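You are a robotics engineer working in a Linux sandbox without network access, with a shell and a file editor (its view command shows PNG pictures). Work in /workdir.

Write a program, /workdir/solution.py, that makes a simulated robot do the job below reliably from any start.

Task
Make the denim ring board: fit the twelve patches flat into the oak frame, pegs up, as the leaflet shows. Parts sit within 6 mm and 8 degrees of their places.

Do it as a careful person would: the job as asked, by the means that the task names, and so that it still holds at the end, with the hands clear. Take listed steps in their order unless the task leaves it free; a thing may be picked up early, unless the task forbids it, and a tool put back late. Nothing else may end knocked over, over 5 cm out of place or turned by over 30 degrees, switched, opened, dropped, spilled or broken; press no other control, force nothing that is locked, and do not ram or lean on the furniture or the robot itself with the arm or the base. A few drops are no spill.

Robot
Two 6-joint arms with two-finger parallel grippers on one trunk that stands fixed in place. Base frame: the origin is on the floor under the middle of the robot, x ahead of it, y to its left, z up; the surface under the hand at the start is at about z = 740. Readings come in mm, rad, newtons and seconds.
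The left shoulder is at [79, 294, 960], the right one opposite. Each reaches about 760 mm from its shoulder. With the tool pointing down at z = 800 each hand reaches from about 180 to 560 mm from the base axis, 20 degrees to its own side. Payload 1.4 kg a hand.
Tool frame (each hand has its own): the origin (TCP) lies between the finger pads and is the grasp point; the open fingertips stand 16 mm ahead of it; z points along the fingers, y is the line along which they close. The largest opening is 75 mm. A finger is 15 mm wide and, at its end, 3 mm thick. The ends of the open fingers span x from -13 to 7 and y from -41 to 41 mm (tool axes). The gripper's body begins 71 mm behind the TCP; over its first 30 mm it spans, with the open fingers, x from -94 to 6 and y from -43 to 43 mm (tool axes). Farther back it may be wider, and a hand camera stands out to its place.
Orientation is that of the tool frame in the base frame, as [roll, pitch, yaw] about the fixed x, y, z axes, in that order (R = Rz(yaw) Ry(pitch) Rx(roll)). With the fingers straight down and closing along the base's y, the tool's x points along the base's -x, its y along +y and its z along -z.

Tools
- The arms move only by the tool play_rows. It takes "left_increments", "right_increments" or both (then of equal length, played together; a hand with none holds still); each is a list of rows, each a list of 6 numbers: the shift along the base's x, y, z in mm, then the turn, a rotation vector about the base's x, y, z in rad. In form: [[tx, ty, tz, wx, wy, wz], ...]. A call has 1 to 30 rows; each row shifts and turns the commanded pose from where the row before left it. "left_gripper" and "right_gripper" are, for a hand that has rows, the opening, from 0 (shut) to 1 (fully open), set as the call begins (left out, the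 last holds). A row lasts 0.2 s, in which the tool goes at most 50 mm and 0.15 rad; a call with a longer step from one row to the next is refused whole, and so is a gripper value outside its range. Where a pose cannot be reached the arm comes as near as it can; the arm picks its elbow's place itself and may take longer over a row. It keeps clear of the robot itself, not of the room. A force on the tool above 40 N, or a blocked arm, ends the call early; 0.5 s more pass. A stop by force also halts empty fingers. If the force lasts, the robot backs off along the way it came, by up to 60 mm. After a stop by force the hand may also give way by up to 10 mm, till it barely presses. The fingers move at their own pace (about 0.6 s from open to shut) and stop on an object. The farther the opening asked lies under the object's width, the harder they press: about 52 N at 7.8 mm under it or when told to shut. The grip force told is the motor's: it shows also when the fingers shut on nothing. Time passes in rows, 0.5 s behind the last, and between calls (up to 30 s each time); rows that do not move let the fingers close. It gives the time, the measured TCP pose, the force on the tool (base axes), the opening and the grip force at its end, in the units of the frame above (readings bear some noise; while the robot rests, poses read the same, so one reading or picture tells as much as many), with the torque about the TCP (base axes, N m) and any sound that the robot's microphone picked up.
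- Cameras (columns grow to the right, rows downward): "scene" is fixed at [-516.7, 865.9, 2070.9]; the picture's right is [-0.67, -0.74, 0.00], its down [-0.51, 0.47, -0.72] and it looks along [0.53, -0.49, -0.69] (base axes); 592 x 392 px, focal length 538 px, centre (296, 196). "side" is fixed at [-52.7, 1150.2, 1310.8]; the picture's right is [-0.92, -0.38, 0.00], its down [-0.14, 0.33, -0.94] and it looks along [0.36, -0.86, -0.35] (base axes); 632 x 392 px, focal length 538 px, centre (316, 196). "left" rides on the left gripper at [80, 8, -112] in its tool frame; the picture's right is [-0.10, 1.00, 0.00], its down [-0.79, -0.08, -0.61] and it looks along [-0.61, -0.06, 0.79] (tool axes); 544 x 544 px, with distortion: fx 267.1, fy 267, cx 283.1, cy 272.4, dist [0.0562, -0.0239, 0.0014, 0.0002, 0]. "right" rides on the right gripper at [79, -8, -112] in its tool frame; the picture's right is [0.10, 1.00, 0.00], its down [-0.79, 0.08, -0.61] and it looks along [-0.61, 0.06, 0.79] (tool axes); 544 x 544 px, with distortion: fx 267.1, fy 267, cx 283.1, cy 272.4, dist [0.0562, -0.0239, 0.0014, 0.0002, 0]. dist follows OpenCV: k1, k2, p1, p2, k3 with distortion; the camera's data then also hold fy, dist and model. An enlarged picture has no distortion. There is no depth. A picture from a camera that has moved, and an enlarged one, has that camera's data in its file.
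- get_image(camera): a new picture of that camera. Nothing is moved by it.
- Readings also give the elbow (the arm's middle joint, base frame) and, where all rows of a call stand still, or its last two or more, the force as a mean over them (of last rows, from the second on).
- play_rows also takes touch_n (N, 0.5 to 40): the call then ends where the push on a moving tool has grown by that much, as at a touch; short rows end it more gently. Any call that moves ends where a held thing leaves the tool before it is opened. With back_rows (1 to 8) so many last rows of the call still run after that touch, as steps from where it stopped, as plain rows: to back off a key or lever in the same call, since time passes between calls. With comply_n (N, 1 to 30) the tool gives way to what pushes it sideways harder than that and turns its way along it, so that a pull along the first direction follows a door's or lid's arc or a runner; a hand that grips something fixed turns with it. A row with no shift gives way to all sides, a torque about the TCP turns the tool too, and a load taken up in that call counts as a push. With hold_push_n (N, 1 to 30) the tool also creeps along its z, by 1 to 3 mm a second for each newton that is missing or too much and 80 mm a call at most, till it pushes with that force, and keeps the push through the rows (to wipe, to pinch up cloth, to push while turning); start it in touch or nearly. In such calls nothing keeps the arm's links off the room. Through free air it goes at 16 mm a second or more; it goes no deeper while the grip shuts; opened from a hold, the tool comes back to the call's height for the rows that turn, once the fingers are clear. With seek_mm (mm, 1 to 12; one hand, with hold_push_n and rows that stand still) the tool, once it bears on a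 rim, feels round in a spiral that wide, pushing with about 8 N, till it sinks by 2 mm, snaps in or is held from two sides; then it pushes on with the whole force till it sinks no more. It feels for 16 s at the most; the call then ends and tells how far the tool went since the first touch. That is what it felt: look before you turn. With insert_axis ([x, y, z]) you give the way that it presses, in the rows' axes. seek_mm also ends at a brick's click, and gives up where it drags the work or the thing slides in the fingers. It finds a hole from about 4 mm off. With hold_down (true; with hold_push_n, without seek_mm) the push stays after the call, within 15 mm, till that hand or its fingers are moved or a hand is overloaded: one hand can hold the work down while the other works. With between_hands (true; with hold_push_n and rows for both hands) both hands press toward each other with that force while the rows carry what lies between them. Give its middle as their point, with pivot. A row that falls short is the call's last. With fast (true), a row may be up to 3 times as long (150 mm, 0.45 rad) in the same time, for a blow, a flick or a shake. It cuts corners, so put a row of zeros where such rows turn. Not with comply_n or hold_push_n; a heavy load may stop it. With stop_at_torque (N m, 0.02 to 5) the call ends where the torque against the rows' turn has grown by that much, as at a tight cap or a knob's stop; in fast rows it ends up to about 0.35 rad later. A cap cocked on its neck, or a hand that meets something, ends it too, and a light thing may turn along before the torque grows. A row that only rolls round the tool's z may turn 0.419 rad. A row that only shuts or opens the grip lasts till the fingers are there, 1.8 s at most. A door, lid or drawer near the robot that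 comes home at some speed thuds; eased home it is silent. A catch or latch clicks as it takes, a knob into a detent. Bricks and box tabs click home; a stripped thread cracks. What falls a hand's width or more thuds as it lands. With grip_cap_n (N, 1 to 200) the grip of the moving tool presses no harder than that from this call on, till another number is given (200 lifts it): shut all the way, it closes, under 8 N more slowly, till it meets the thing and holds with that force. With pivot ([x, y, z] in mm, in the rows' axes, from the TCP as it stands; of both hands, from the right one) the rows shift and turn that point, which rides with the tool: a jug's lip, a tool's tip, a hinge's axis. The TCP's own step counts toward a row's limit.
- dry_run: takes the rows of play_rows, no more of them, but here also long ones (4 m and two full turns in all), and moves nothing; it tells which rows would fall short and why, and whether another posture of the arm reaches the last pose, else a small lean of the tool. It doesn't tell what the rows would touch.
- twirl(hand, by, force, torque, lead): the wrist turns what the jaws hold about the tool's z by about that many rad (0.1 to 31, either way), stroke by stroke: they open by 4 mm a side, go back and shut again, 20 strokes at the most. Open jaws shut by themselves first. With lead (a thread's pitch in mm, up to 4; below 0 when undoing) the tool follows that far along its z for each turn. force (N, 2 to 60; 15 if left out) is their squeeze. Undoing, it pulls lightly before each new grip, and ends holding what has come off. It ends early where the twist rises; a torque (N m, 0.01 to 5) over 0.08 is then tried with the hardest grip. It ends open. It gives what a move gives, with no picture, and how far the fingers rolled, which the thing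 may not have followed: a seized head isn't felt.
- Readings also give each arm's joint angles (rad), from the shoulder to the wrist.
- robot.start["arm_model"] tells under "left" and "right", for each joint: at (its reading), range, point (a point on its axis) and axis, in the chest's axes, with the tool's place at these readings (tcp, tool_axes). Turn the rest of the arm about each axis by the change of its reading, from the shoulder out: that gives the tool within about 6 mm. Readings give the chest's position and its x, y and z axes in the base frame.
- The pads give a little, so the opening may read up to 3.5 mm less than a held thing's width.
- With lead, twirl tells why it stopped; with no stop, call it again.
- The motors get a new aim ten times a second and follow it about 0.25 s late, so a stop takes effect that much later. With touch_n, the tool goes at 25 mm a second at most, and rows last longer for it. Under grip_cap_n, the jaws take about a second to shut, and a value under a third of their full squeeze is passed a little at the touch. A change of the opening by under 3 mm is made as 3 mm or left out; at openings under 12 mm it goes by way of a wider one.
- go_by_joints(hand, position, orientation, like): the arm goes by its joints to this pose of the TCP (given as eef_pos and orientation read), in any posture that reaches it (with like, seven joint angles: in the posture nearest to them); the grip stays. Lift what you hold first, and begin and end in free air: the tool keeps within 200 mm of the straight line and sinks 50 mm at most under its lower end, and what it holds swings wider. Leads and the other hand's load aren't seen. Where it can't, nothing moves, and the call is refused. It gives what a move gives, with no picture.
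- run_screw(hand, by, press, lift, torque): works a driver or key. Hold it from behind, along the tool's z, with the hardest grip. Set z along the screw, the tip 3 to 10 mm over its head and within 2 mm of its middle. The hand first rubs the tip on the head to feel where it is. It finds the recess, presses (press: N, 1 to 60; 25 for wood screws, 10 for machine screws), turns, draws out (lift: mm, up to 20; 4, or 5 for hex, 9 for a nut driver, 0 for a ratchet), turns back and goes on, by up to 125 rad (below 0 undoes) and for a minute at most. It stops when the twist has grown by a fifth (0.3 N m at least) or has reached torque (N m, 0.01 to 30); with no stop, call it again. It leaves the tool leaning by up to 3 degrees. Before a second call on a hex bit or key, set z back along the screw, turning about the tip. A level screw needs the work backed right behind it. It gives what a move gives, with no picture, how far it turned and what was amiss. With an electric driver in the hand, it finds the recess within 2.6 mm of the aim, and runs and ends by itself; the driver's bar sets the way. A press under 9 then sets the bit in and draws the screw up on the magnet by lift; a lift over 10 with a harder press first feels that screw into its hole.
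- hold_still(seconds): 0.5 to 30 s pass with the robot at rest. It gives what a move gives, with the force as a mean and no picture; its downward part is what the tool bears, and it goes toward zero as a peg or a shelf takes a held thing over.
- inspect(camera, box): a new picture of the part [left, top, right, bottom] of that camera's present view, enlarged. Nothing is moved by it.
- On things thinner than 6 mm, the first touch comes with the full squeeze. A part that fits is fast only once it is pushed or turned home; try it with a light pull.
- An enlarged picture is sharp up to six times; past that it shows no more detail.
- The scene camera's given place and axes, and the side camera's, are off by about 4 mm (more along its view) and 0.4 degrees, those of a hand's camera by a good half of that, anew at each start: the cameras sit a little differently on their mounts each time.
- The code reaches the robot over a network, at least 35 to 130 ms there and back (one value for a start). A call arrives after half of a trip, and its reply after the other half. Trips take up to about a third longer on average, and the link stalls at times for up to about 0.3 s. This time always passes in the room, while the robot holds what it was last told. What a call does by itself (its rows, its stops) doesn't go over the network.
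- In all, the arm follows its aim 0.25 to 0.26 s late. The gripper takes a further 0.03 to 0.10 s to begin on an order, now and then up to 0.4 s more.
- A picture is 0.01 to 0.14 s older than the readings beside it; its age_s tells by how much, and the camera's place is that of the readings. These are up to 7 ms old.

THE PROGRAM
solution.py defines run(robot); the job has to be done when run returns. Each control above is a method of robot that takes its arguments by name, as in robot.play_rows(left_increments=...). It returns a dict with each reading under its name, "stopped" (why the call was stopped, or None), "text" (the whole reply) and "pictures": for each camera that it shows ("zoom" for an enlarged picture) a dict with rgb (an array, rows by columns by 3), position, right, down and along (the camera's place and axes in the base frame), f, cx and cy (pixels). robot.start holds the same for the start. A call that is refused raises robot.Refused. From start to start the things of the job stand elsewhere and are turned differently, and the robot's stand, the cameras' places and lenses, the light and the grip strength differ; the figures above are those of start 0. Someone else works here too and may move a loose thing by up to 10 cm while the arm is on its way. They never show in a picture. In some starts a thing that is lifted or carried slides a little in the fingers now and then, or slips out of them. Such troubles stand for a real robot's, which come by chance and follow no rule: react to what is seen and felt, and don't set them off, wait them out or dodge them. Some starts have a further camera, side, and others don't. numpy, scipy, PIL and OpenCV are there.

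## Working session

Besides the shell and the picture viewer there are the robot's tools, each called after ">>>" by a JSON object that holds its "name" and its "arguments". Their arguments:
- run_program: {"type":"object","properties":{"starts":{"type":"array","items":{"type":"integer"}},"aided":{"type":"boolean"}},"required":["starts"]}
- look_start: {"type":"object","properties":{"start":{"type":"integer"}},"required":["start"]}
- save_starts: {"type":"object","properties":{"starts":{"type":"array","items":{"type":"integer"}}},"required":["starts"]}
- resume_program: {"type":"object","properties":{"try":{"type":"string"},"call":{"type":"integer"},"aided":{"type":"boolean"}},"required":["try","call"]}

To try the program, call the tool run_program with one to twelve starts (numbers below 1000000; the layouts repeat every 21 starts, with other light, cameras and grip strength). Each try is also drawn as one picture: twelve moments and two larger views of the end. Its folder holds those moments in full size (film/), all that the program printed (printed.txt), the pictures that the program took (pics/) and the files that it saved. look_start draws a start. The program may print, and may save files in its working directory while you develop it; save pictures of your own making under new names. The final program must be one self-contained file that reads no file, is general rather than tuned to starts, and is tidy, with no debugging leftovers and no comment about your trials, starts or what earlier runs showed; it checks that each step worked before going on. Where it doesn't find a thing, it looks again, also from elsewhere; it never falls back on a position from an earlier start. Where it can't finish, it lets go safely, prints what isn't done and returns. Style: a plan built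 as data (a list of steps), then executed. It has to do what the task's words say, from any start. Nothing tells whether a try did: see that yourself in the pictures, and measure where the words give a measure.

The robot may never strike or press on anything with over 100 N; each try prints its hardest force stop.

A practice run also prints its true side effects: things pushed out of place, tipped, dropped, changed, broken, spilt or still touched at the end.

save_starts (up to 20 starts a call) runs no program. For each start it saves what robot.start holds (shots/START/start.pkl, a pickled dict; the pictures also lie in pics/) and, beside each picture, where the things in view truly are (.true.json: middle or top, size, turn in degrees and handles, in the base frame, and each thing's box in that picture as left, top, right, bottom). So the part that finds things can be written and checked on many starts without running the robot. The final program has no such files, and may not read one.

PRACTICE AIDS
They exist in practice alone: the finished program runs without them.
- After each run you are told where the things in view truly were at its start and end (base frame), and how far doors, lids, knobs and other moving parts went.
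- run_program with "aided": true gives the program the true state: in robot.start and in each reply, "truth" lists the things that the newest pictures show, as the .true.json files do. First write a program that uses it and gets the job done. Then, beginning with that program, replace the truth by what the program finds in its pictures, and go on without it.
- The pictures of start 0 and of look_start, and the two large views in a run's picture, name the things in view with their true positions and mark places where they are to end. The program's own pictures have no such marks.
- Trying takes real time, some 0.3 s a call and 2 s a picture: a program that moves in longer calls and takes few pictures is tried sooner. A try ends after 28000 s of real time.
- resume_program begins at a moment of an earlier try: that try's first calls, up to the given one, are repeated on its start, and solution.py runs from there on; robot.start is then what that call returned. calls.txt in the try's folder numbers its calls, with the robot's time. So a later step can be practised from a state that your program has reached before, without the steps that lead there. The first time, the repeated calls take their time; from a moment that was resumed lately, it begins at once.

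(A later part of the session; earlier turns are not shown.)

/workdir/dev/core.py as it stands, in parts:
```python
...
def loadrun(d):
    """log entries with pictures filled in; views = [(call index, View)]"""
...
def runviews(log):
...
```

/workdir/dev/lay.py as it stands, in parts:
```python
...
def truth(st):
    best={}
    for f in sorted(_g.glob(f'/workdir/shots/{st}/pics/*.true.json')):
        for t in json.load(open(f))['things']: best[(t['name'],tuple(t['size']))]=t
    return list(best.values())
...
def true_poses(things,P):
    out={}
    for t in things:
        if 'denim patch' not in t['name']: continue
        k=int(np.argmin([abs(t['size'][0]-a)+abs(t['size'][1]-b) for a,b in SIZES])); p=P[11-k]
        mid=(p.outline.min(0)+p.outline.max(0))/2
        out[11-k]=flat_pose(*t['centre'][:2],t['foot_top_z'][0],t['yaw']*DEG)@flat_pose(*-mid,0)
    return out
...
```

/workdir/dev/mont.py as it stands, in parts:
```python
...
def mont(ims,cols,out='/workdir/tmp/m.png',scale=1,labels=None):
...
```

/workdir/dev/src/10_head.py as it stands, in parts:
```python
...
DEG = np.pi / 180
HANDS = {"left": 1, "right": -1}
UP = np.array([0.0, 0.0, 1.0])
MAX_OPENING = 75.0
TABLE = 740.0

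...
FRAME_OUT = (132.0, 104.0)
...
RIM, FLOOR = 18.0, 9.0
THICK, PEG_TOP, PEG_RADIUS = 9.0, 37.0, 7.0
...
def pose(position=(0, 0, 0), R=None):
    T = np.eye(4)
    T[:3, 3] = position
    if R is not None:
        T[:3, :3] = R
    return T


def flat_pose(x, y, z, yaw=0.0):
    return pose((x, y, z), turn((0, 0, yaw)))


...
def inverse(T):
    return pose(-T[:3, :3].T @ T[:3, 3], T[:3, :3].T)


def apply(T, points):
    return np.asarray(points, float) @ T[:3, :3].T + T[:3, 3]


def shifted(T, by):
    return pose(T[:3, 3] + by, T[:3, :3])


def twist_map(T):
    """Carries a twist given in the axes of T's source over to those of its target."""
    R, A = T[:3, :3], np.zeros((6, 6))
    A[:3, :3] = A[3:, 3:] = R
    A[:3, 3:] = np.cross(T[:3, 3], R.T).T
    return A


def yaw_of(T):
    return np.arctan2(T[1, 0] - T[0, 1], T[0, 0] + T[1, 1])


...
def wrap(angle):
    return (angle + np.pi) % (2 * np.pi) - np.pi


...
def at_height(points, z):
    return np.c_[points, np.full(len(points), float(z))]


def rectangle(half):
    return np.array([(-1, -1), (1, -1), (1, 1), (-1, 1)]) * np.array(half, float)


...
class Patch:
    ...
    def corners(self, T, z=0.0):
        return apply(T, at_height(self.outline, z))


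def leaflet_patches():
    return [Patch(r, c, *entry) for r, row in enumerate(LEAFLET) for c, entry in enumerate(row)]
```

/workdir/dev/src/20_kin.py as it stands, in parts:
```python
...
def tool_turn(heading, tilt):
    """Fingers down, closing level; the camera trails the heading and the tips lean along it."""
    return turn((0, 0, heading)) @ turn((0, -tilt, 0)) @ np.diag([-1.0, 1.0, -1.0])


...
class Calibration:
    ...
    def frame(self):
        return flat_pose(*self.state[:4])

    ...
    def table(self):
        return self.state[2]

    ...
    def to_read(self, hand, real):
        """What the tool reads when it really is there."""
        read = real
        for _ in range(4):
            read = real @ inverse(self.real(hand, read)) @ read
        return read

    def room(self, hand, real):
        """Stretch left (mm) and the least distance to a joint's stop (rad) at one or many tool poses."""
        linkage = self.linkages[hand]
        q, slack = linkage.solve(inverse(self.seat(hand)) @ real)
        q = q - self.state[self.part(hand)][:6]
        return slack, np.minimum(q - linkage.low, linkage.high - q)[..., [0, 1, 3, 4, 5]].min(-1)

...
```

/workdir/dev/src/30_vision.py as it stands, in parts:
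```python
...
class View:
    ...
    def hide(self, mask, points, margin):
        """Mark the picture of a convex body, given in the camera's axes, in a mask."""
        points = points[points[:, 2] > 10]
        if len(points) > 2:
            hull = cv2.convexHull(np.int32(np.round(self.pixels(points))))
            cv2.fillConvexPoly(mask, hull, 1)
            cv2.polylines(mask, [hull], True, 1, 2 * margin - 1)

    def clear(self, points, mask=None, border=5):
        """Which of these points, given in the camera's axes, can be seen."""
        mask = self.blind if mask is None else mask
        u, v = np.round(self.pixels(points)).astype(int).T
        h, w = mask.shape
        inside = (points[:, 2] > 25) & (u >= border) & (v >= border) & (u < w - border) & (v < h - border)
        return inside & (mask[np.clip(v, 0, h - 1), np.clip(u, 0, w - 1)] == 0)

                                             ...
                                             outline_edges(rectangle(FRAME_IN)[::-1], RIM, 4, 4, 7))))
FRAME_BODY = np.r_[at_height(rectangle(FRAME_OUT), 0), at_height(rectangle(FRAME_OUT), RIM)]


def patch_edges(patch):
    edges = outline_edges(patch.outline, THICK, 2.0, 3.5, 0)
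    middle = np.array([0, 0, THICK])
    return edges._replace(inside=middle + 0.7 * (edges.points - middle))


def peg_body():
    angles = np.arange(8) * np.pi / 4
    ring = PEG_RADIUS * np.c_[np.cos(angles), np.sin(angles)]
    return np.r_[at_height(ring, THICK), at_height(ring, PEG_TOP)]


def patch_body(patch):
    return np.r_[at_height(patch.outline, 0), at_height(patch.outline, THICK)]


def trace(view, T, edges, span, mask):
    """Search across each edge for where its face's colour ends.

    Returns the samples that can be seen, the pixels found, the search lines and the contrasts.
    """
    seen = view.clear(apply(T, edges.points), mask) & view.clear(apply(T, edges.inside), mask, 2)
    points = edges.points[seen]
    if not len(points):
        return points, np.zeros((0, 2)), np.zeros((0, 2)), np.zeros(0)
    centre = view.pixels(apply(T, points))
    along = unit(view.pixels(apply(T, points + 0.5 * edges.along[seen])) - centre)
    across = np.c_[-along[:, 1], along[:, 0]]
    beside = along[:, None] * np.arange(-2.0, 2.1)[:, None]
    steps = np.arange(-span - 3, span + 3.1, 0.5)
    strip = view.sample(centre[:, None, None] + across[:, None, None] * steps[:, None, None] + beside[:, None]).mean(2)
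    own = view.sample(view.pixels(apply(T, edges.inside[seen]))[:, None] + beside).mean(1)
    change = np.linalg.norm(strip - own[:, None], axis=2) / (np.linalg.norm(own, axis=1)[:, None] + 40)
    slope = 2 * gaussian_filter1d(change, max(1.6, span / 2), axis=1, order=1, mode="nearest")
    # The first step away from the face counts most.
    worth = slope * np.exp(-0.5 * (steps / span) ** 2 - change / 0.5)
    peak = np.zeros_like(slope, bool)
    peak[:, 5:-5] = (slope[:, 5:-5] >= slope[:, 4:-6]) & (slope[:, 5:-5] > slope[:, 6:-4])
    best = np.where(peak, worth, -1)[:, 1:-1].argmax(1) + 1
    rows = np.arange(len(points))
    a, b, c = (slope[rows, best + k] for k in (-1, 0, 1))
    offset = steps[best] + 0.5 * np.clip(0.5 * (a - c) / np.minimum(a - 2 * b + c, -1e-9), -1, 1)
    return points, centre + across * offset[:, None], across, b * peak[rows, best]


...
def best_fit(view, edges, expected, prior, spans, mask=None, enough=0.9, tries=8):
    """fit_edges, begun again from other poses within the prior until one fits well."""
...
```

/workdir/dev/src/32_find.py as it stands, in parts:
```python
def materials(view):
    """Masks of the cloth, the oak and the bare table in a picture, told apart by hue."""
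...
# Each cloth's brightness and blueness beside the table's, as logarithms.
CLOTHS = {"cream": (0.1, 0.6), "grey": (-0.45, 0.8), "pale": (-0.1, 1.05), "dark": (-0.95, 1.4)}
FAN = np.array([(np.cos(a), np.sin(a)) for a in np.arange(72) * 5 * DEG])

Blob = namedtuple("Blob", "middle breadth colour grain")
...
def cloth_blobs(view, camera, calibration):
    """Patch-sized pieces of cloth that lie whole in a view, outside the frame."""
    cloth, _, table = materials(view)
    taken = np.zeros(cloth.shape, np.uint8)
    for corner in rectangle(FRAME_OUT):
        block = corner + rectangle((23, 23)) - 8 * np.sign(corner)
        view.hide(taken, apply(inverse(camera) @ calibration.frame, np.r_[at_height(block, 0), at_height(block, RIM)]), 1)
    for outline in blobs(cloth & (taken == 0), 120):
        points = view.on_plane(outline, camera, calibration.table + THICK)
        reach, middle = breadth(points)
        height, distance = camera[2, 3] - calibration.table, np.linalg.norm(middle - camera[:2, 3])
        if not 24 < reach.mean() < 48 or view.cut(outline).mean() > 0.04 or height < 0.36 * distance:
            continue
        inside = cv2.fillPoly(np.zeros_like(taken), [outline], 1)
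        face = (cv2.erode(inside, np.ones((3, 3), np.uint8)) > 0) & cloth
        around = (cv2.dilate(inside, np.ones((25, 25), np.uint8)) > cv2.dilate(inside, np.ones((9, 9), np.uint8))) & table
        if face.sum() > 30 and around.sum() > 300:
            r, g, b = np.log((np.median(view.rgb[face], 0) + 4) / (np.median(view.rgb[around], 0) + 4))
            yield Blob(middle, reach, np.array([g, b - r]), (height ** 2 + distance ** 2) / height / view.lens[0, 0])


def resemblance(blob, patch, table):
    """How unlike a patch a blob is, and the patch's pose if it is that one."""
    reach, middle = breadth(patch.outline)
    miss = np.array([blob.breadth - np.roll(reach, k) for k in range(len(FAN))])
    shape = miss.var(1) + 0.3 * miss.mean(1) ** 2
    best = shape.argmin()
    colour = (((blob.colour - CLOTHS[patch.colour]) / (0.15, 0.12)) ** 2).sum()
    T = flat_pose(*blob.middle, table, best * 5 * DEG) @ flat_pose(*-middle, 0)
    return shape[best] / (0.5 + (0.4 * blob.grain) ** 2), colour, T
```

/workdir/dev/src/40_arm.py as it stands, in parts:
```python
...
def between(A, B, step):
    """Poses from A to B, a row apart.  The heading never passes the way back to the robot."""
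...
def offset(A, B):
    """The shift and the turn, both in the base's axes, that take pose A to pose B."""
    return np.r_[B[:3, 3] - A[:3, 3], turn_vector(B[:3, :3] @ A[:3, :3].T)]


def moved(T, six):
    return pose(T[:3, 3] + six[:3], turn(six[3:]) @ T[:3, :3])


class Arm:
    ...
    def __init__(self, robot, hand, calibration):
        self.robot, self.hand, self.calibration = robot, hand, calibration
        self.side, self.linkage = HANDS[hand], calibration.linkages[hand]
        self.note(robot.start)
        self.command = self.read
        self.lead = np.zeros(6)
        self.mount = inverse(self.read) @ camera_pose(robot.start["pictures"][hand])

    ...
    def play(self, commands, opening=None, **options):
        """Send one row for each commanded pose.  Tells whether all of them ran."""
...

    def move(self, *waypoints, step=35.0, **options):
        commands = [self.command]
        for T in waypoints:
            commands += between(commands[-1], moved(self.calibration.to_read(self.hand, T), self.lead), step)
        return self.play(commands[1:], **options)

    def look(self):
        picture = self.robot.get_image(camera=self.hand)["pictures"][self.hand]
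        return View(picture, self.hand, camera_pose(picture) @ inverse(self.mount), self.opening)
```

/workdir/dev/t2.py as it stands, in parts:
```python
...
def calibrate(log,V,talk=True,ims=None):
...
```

```bash
cd /workdir/dev && python3 - <<'E'
s=open('src/32_find.py').read()
s=s.replace('CLOTHS = {"cream": (0.1, 0.6), "grey": (-0.45, 0.8), "pale": (-0.1, 1.05), "dark": (-0.95, 1.4)}','CLOTHS = {"cream": (0.18, 0.53), "grey": (-0.42, 0.71), "pale": (-0.03, 0.99), "dark": (-0.83, 1.2)}')
s=s.replace('/ (0.15, 0.12))','/ (0.1, 0.1))').replace('return shape[best] / (0.5 + (0.4 * blob.grain) ** 2), colour, T','return shape[best] / (0.5 + (0.4 * blob.grain) ** 2) + colour, T')
s+='''

def spread_about(T, shift, rise, yaw, lean):
    """Covariance, in the camera's axes, of a patch at pose T that may lie off by so much."""
    A = twist_map(T)
    return (A * np.array([shift, shift, rise, lean, lean, yaw]) ** 2) @ A.T


def fit_patch(view, patch, expected, prior, mask, spans=(5, 3, 2, 2), tries=8):
    """The patch's pose in the camera, or None if its outline isn't there."""
    mask = mask.copy()
    view.hide(mask, apply(expected, PEG_BODY), 3)
    fit = best_fit(view, patch_edges(patch), expected, prior, spans, mask, 0.93, tries)
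    return fit if fit.share > 0.72 and fit.count > 25 else None
'''
open('src/32_find.py','w').write(s)
s=open('src/30_vision.py').read()
a=s.index('def peg_body');b=s.index('def patch_body')
s=s[:a]+s[b:]
s=s.replace('FRAME_BODY = np.r_[at_height(rectangle(FRAME_OUT), 0), at_height(rectangle(FRAME_OUT), RIM)]\n','''FRAME_BODY = prism(rectangle(FRAME_OUT), 0, RIM)
PEG_BODY = prism(PEG_RADIUS * FAN[::9], THICK, PEG_TOP)
''')
a=s.index('def patch_body');b=s.index('def trace')
s=s[:a]+s[b:]
open('src/30_vision.py','w').write(s)
s=open('src/32_find.py').read()
s=s.replace('FAN = np.array([(np.cos(a), np.sin(a)) for a in np.arange(72) * 5 * DEG])\n','').replace('np.r_[at_height(block, 0), at_height(block, RIM)]','prism(block, 0, RIM)').replace('best * 5 * DEG','ANGLES[best]')
open('src/32_find.py','w').write(s)
s=open('src/10_head.py').read()
s=s.replace('MAX_OPENING = 75.0\n','ANGLES = np.arange(72) * 5 * DEG\nFAN = np.c_[np.cos(ANGLES), np.sin(ANGLES)]\nMAX_OPENING = 75.0\n')
s=s.replace('def rectangle(half):','def prism(polygon, low, high):\n    return np.r_[at_height(polygon, low), at_height(polygon, high)]\n\n\ndef rectangle(half):')
open('src/10_head.py','w').write(s)
s=open('src/40_arm.py').read()
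s=s.replace("        self.lead = np.zeros(6)\n","")
a=s.index('    def move(self');b=s.index('    def look(self')
s=s[:a]+'''    def follow(self, legs, **options):
        """Play straight legs, each a commanded pose and the step (mm a row) at which to go there."""
        commands = [self.command]
        for goal, step in legs:
            commands += between(commands[-1], goal, step)
        return self.play(commands[1:], **options)

    def move(self, *waypoints, step=35.0, **options):
        return self.follow([(self.calibration.to_read(self.hand, T), step) for T in waypoints], **options)

    def nudge(self, *shifts, step=1.5):
        """Go slowly through these shifts of the present command."""
        return self.follow([(shifted(self.command, by), step) for by in shifts])

    def correct(self, miss):
        """Take up a measured miss.  Coming in from above and one side, friction holds back alike each time."""
        goal = moved(self.command, miss)
        return self.follow([(shifted(goal, (0, 4, 11)), 10), (shifted(goal, (0, 0, 6)), 1.5), (goal, 1.5)])

    def settle(self, target, tolerance):
        """Go on toward a pose till the readings say that the tool is there."""
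        for _ in range(4):
            miss = offset(self.pose, target)
            if abs(miss[:3]).max() < tolerance:
                break
            if abs(miss[:3]).max() > 20 or not self.follow([(moved(self.command, 0.8 * miss), 2.0)]):
                return False
        return True

    def grip(self, opening):
        self.play([self.command], opening)

    @property
    def holds(self):
        return abs(self.opening - 2 * PEG_RADIUS) < 5

'''+s[b:]
open('src/40_arm.py','w').write(s)
E
cat > src/50_plan.py <<'E'


# ---------------------------------------------------------------- choosing grasps

HEADINGS = wrap(ANGLES)
TILTS = np.r_[5:45:5, 43:68:3] * DEG
STEEPEST_IN_FRAME = 44 * DEG
CARRY = 62.0
OPEN = 38.0
HAND_POINTS = np.array([(x, side * y, z) for side in (1, -1) for x, y, z in [
    (3, 23, 14), (-9, 23, 14), (7, 27, -5), (-22, 30, -18), (4, 36, -35), (4, 50, -66), (-94, 52, -66),
    (4, 52, -100), (4, 17, -66), (-94, 17, -66), (-45, 52, -66)]])
CAMERA_POINT, CAMERA_RADIUS = np.array([80.0, 0, -112]), 17.0

Carry = namedtuple("Carry", "cost hand heading tilt goal")


def grasp_pose(heading, tilt):
    """The tool at the peg of a patch that lies at the origin.  A flat hand pinches it at the very tips."""
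    flat = np.clip((tilt - 45 * DEG) / (12 * DEG), 0, 1)
    R = tool_turn(heading, tilt)
    return pose((28 + 4 * flat) * UP - R @ (-2.5 + flat, 0, 4 + 6 * flat), R)


GRASPS = np.array([[grasp_pose(heading, tilt) for tilt in TILTS] for heading in HEADINGS])


class Ground:
    """A top view of the table: where it was seen bare, and how high things stand on it."""

    CELL, CORNER, SHAPE = 4.0, np.array([0.0, -900.0]), (450, 275)

    def __init__(self):
        self.bare = np.zeros(self.SHAPE, np.uint8)
        rows, columns = np.indices(self.SHAPE)
        self.places = self.CORNER + self.CELL * np.stack([columns, rows], -1)

    def cells(self, points):
        return np.int32(np.round((np.asarray(points)[..., :2] - self.CORNER) / self.CELL))

    def at(self, raster, points):
        cells = self.cells(points)
        return raster[np.clip(cells[..., 1], 0, self.SHAPE[0] - 1), np.clip(cells[..., 0], 0, self.SHAPE[1] - 1)]

    def note(self, view, camera, table):
        other = cv2.morphologyEx(np.uint8(~materials(view)[2]), cv2.MORPH_CLOSE, np.ones((9, 9), np.uint8))
        points = apply(inverse(camera), at_height(self.places.reshape(-1, 2), table))
        near = np.linalg.norm(points, axis=1) < 3 * (camera[2, 3] - table)
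        self.bare |= (view.clear(points, other) & near).reshape(self.SHAPE)

    def clear_round(self, place, radius):
        """Count a known thing's surroundings as bare: the thing itself is drawn where it lies."""
        cv2.circle(self.bare, self.cells(place).tolist(), int(radius / self.CELL), 1, -1)

    def heights(self, frame, patches):
        """Over the table.  What was never seen bare rises away from the robot, as the leaflet does."""
        known = cv2.fillPoly(self.bare.copy(), [self.cells(apply(frame, at_height(rectangle(FRAME_OUT) * 1.22, 0)))], 1)
        strange = cv2.morphologyEx(1 - known, cv2.MORPH_OPEN, np.ones((5, 5), np.uint8))
        column = np.arange(self.SHAPE[1])
        depth = self.CELL * (column - np.maximum.accumulate(np.where(strange, 0, column), 1))
        heights = np.float32(strange * np.where(self.places[..., 0] > 400, np.minimum(30 + 1.3 * depth, 280), 30))
        bodies = [(apply(frame, at_height(rectangle(FRAME_OUT) + 12 * rectangle((1, 1)), 0)), RIM)]
        for patch in patches:
            rise = patch.pose[2, 3] - frame[2, 3]
            bodies += [(patch.corners(patch.pose), rise + THICK), (apply(patch.pose, PEG_BODY[:8]), rise + PEG_TOP)]
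        for outline, top in bodies:
            heights = np.maximum(heights, cv2.fillPoly(np.zeros_like(heights), [self.cells(outline)], float(top)))
        return heights

    def widened(self, heights, by):
        size = 2 * round(by / self.CELL) + 1
        return cv2.dilate(heights, cv2.getStructuringElement(cv2.MORPH_ELLIPSE, (size, size)))


class Planner:
    """Picks hand, heading and tilt for a carry, with the table as it is but for some patches."""

    def __init__(self, calibration, ground, patches):
        self.calibration, self.ground = calibration, ground
        self.heights = ground.heights(calibration.frame, patches)
        self.round_hand, self.round_camera = ground.widened(self.heights, 8), ground.widened(self.heights, 28)

    def clearance(self, tools):
        """How far the hand, and its camera, stay above things at one or many tool poses."""
        points = tools[..., None, :3, 3] + HAND_POINTS @ np.swapaxes(tools[..., :3, :3], -1, -2)
        camera = tools[..., :3, 3] + tools[..., :3, :3] @ CAMERA_POINT
        hand = (points[..., 2] - self.ground.at(self.round_hand, points)).min(-1)
        camera = camera[..., 2] - CAMERA_RADIUS - self.ground.at(self.round_camera, camera)
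        return hand - self.calibration.table, camera - self.calibration.table

    def costs(self, hand, place, steepest=np.inf):
        """How awkward it is to hold a patch at this place, for each heading and tilt."""
        low, high = GRASPS.copy(), GRASPS.copy()
        low[..., :3, 3] += place
        high[..., :3, 3] += (*place[:2], self.calibration.table + CARRY)
        slack, margin = np.minimum(self.calibration.room(hand, low), self.calibration.room(hand, high))
        above, camera = self.clearance(low)
        way = place - self.calibration.linkages[hand].base
        aside = wrap(HEADINGS - np.arctan2(way[1], way[0]))[:, None]
        cost = (((TILTS - 15 * DEG) / (22 * DEG)) ** 2 + (aside / (80 * DEG)) ** 2 + 4 * np.exp(-slack / 7)
                + 4 * np.exp(-margin / 0.1) + 3 * np.exp(-np.maximum(camera, -5) / 6))
        fine = (slack > 5) & (margin > 0.07) & (above > 2) & (camera > -4) & (TILTS < steepest)
        return np.where(fine, cost, np.inf)

    def direct(self, patch, goal):
        """The best carry straight into the frame."""
        steps = round(wrap(yaw_of(goal) - yaw_of(patch.pose)) / ANGLES[1])
        carries = []
        for hand in HANDS:
            ends = self.costs(hand, patch.pose[:3, 3]), self.costs(hand, goal[:3, 3], STEEPEST_IN_FRAME)
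            total = ends[0] + np.roll(ends[1], -steps, 0)
            heading, tilt = np.unravel_index(total.argmin(), total.shape)
            carries.append(Carry(total.min(), hand, HEADINGS[heading], TILTS[tilt], goal))
        return min(carries, key=lambda carry: carry.cost)

    def staged(self, patch, goal, away_from=None):
        """The best carry to a free spot from which the patch can go into the frame; the cost is of both."""
        free = self.ground.widened(self.heights, 60) == 0
        spots = self.ground.places[::10, ::10][free[::10, ::10]]
        spots = spots[(spots[:, 0] > 240) & (spots[:, 0] < 620) & (abs(spots[:, 1]) < 560)]
        if away_from is not None:
            spots = spots[np.linalg.norm(spots - away_from[:2], axis=1) > 240]
        rolls = (np.arange(len(ANGLES))[:, None] + np.arange(len(ANGLES))) % len(ANGLES)
        steps = round(wrap(yaw_of(goal) - yaw_of(patch.pose)) / ANGLES[1])
        starts = {hand: self.costs(hand, patch.pose[:3, 3]) for hand in HANDS}
        ends = {hand: self.costs(hand, goal[:3, 3], STEEPEST_IN_FRAME)[rolls] for hand in HANDS}
        best = Carry(np.inf, None, 0, 0, None)
        for spot in at_height(spots, self.calibration.table):
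            there = {hand: self.costs(hand, spot) for hand in HANDS}
            onward = np.min([(there[hand] + ends[hand]).min((1, 2)) for hand in HANDS], 0)
            onward = onward[(steps - np.arange(len(ANGLES))) % len(ANGLES)]
            onward += (np.linalg.norm(spot - patch.pose[:3, 3]) + np.linalg.norm(spot - goal[:3, 3])) / 600
            for hand in HANDS:
                total = starts[hand] + there[hand][rolls] + onward[:, None, None]
                by, heading, tilt = np.unravel_index(total.argmin(), total.shape)
                if total.min() < best.cost:
                    lying = flat_pose(*spot, yaw_of(patch.pose) + ANGLES[by])
                    best = Carry(total.min(), hand, HEADINGS[heading], TILTS[tilt], lying)
        return best

    def carry(self, patch, goal):
        direct = self.direct(patch, goal)
        return direct if direct.cost < 6 else min(direct, self.staged(patch, goal), key=lambda carry: carry.cost)

    def vantage(self, hand, point, aside, distance, least_tilt=10):
        """A tool pose from which the point is seen above the fingers, or None."""
        way = point - self.calibration.linkages[hand].base
        for tilt in np.arange(least_tilt, 52, 3) * DEG:
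            R = tool_turn(np.arctan2(way[1], way[0]) + aside, tilt)
            T = pose(point - R @ (CAMERA_POINT + distance * np.array([-0.3, 0, 0.954])), R)
            slack, margin = self.calibration.room(hand, T)
            if slack > 8 and margin > 0.08 and min(self.clearance(T)) > 35:
                return T
        return None
E
cat > t10.py <<'E'
from t2 import *
import lay
ims=[]
for st in (2,7,9,10,13,14):
    P=leaflet_patches();log=loadrun(f'007_start{st}');V=runviews(log);cal=calibrate(log,V,False);tp=lay.true_poses(lay.truth(st),P)
    F={2:(510,80),7:(510,-120),9:(510,-20),10:(510,30),13:(560,-70),14:(510,-70)}[st];G=cal.frame@inverse(flat_pose(*F,740,-np.pi/2))
    g=Ground()
    for v in V: g.note(v,cal.camera(v),cal.table)
    for i,p in enumerate(P): p.pose=G@tp[i];g.clear_round(p.pose[:3,3],60)
    H=g.heights(cal.frame,P);ims.append(np.uint8(cv2.applyColorMap(np.uint8(np.sqrt(H/280)*255),cv2.COLORMAP_VIRIDIS)[...,::-1].transpose(1,0,2)[::-1,::-1]))
    out=[];t0=time.time()
    for i,p in enumerate(P):
        goal=cal.frame@flat_pose(*p.home,FLOOR);pl=Planner(cal,g,[q for q in P if q is not p]);c=pl.carry(p,goal);tag=''
        if c.cost==np.inf: pl=Planner(cal,g,[q for q in P if q.fitted]);c=pl.carry(p,goal);tag='B'
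        out.append(f"{tag}{'' if c.goal is goal else 'S'}{(c.hand or '?')[0]}{c.tilt/DEG:.0f}/{c.cost:.1f}");p.pose=goal;p.fitted=True
    print(st,' '.join(out),round(time.time()-t0,1))
mont(ims,3,scale=1.1)
E
python3 t10.py
```

```text
2 l30/1.6 r35/1.9 l25/1.6 Bl5/inf l25/2.2 l20/1.0 r35/2.1 l40/3.0 l15/0.4 r30/1.0 l20/0.5 Sr15/1.5 3.4
7 Sl15/1.2 r25/0.7 r25/1.7 Sr35/4.9 r15/0.3 l40/3.0 r15/2.6 Bl5/inf l43/4.0 Sr35/4.4 l43/3.6 r15/1.1 5.5
9 r35/1.8 Sr49/7.7 l30/1.1 Sr43/6.8 r15/3.4 l30/4.4 r25/0.6 Sl35/3.8 Sl30/3.5 r20/0.6 l15/1.7 r20/0.2 3.8
10 Sl49/7.5 Sr15/2.3 l25/0.6 r43/5.2 r15/0.1 r25/2.8 r30/1.2 l20/0.5 l20/0.1 r30/1.1 Sl43/5.8 l15/0.9 2.4
13 Sl15/2.1 Sr52/8.4 Sl25/3.6 BSr58/14.5 r20/2.4 l40/3.5 r25/0.8 l25/0.8 r15/0.0 r20/0.8 r15/0.1 r25/4.9 3.8
14 Sl15/1.9 r20/1.0 l40/3.3 Sr40/6.9 r15/1.4 Sl15/1.7 r20/0.2 Sl35/5.0 Sl58/10.9 r15/2.6 l30/2.3 r15/1.5 4.6
```

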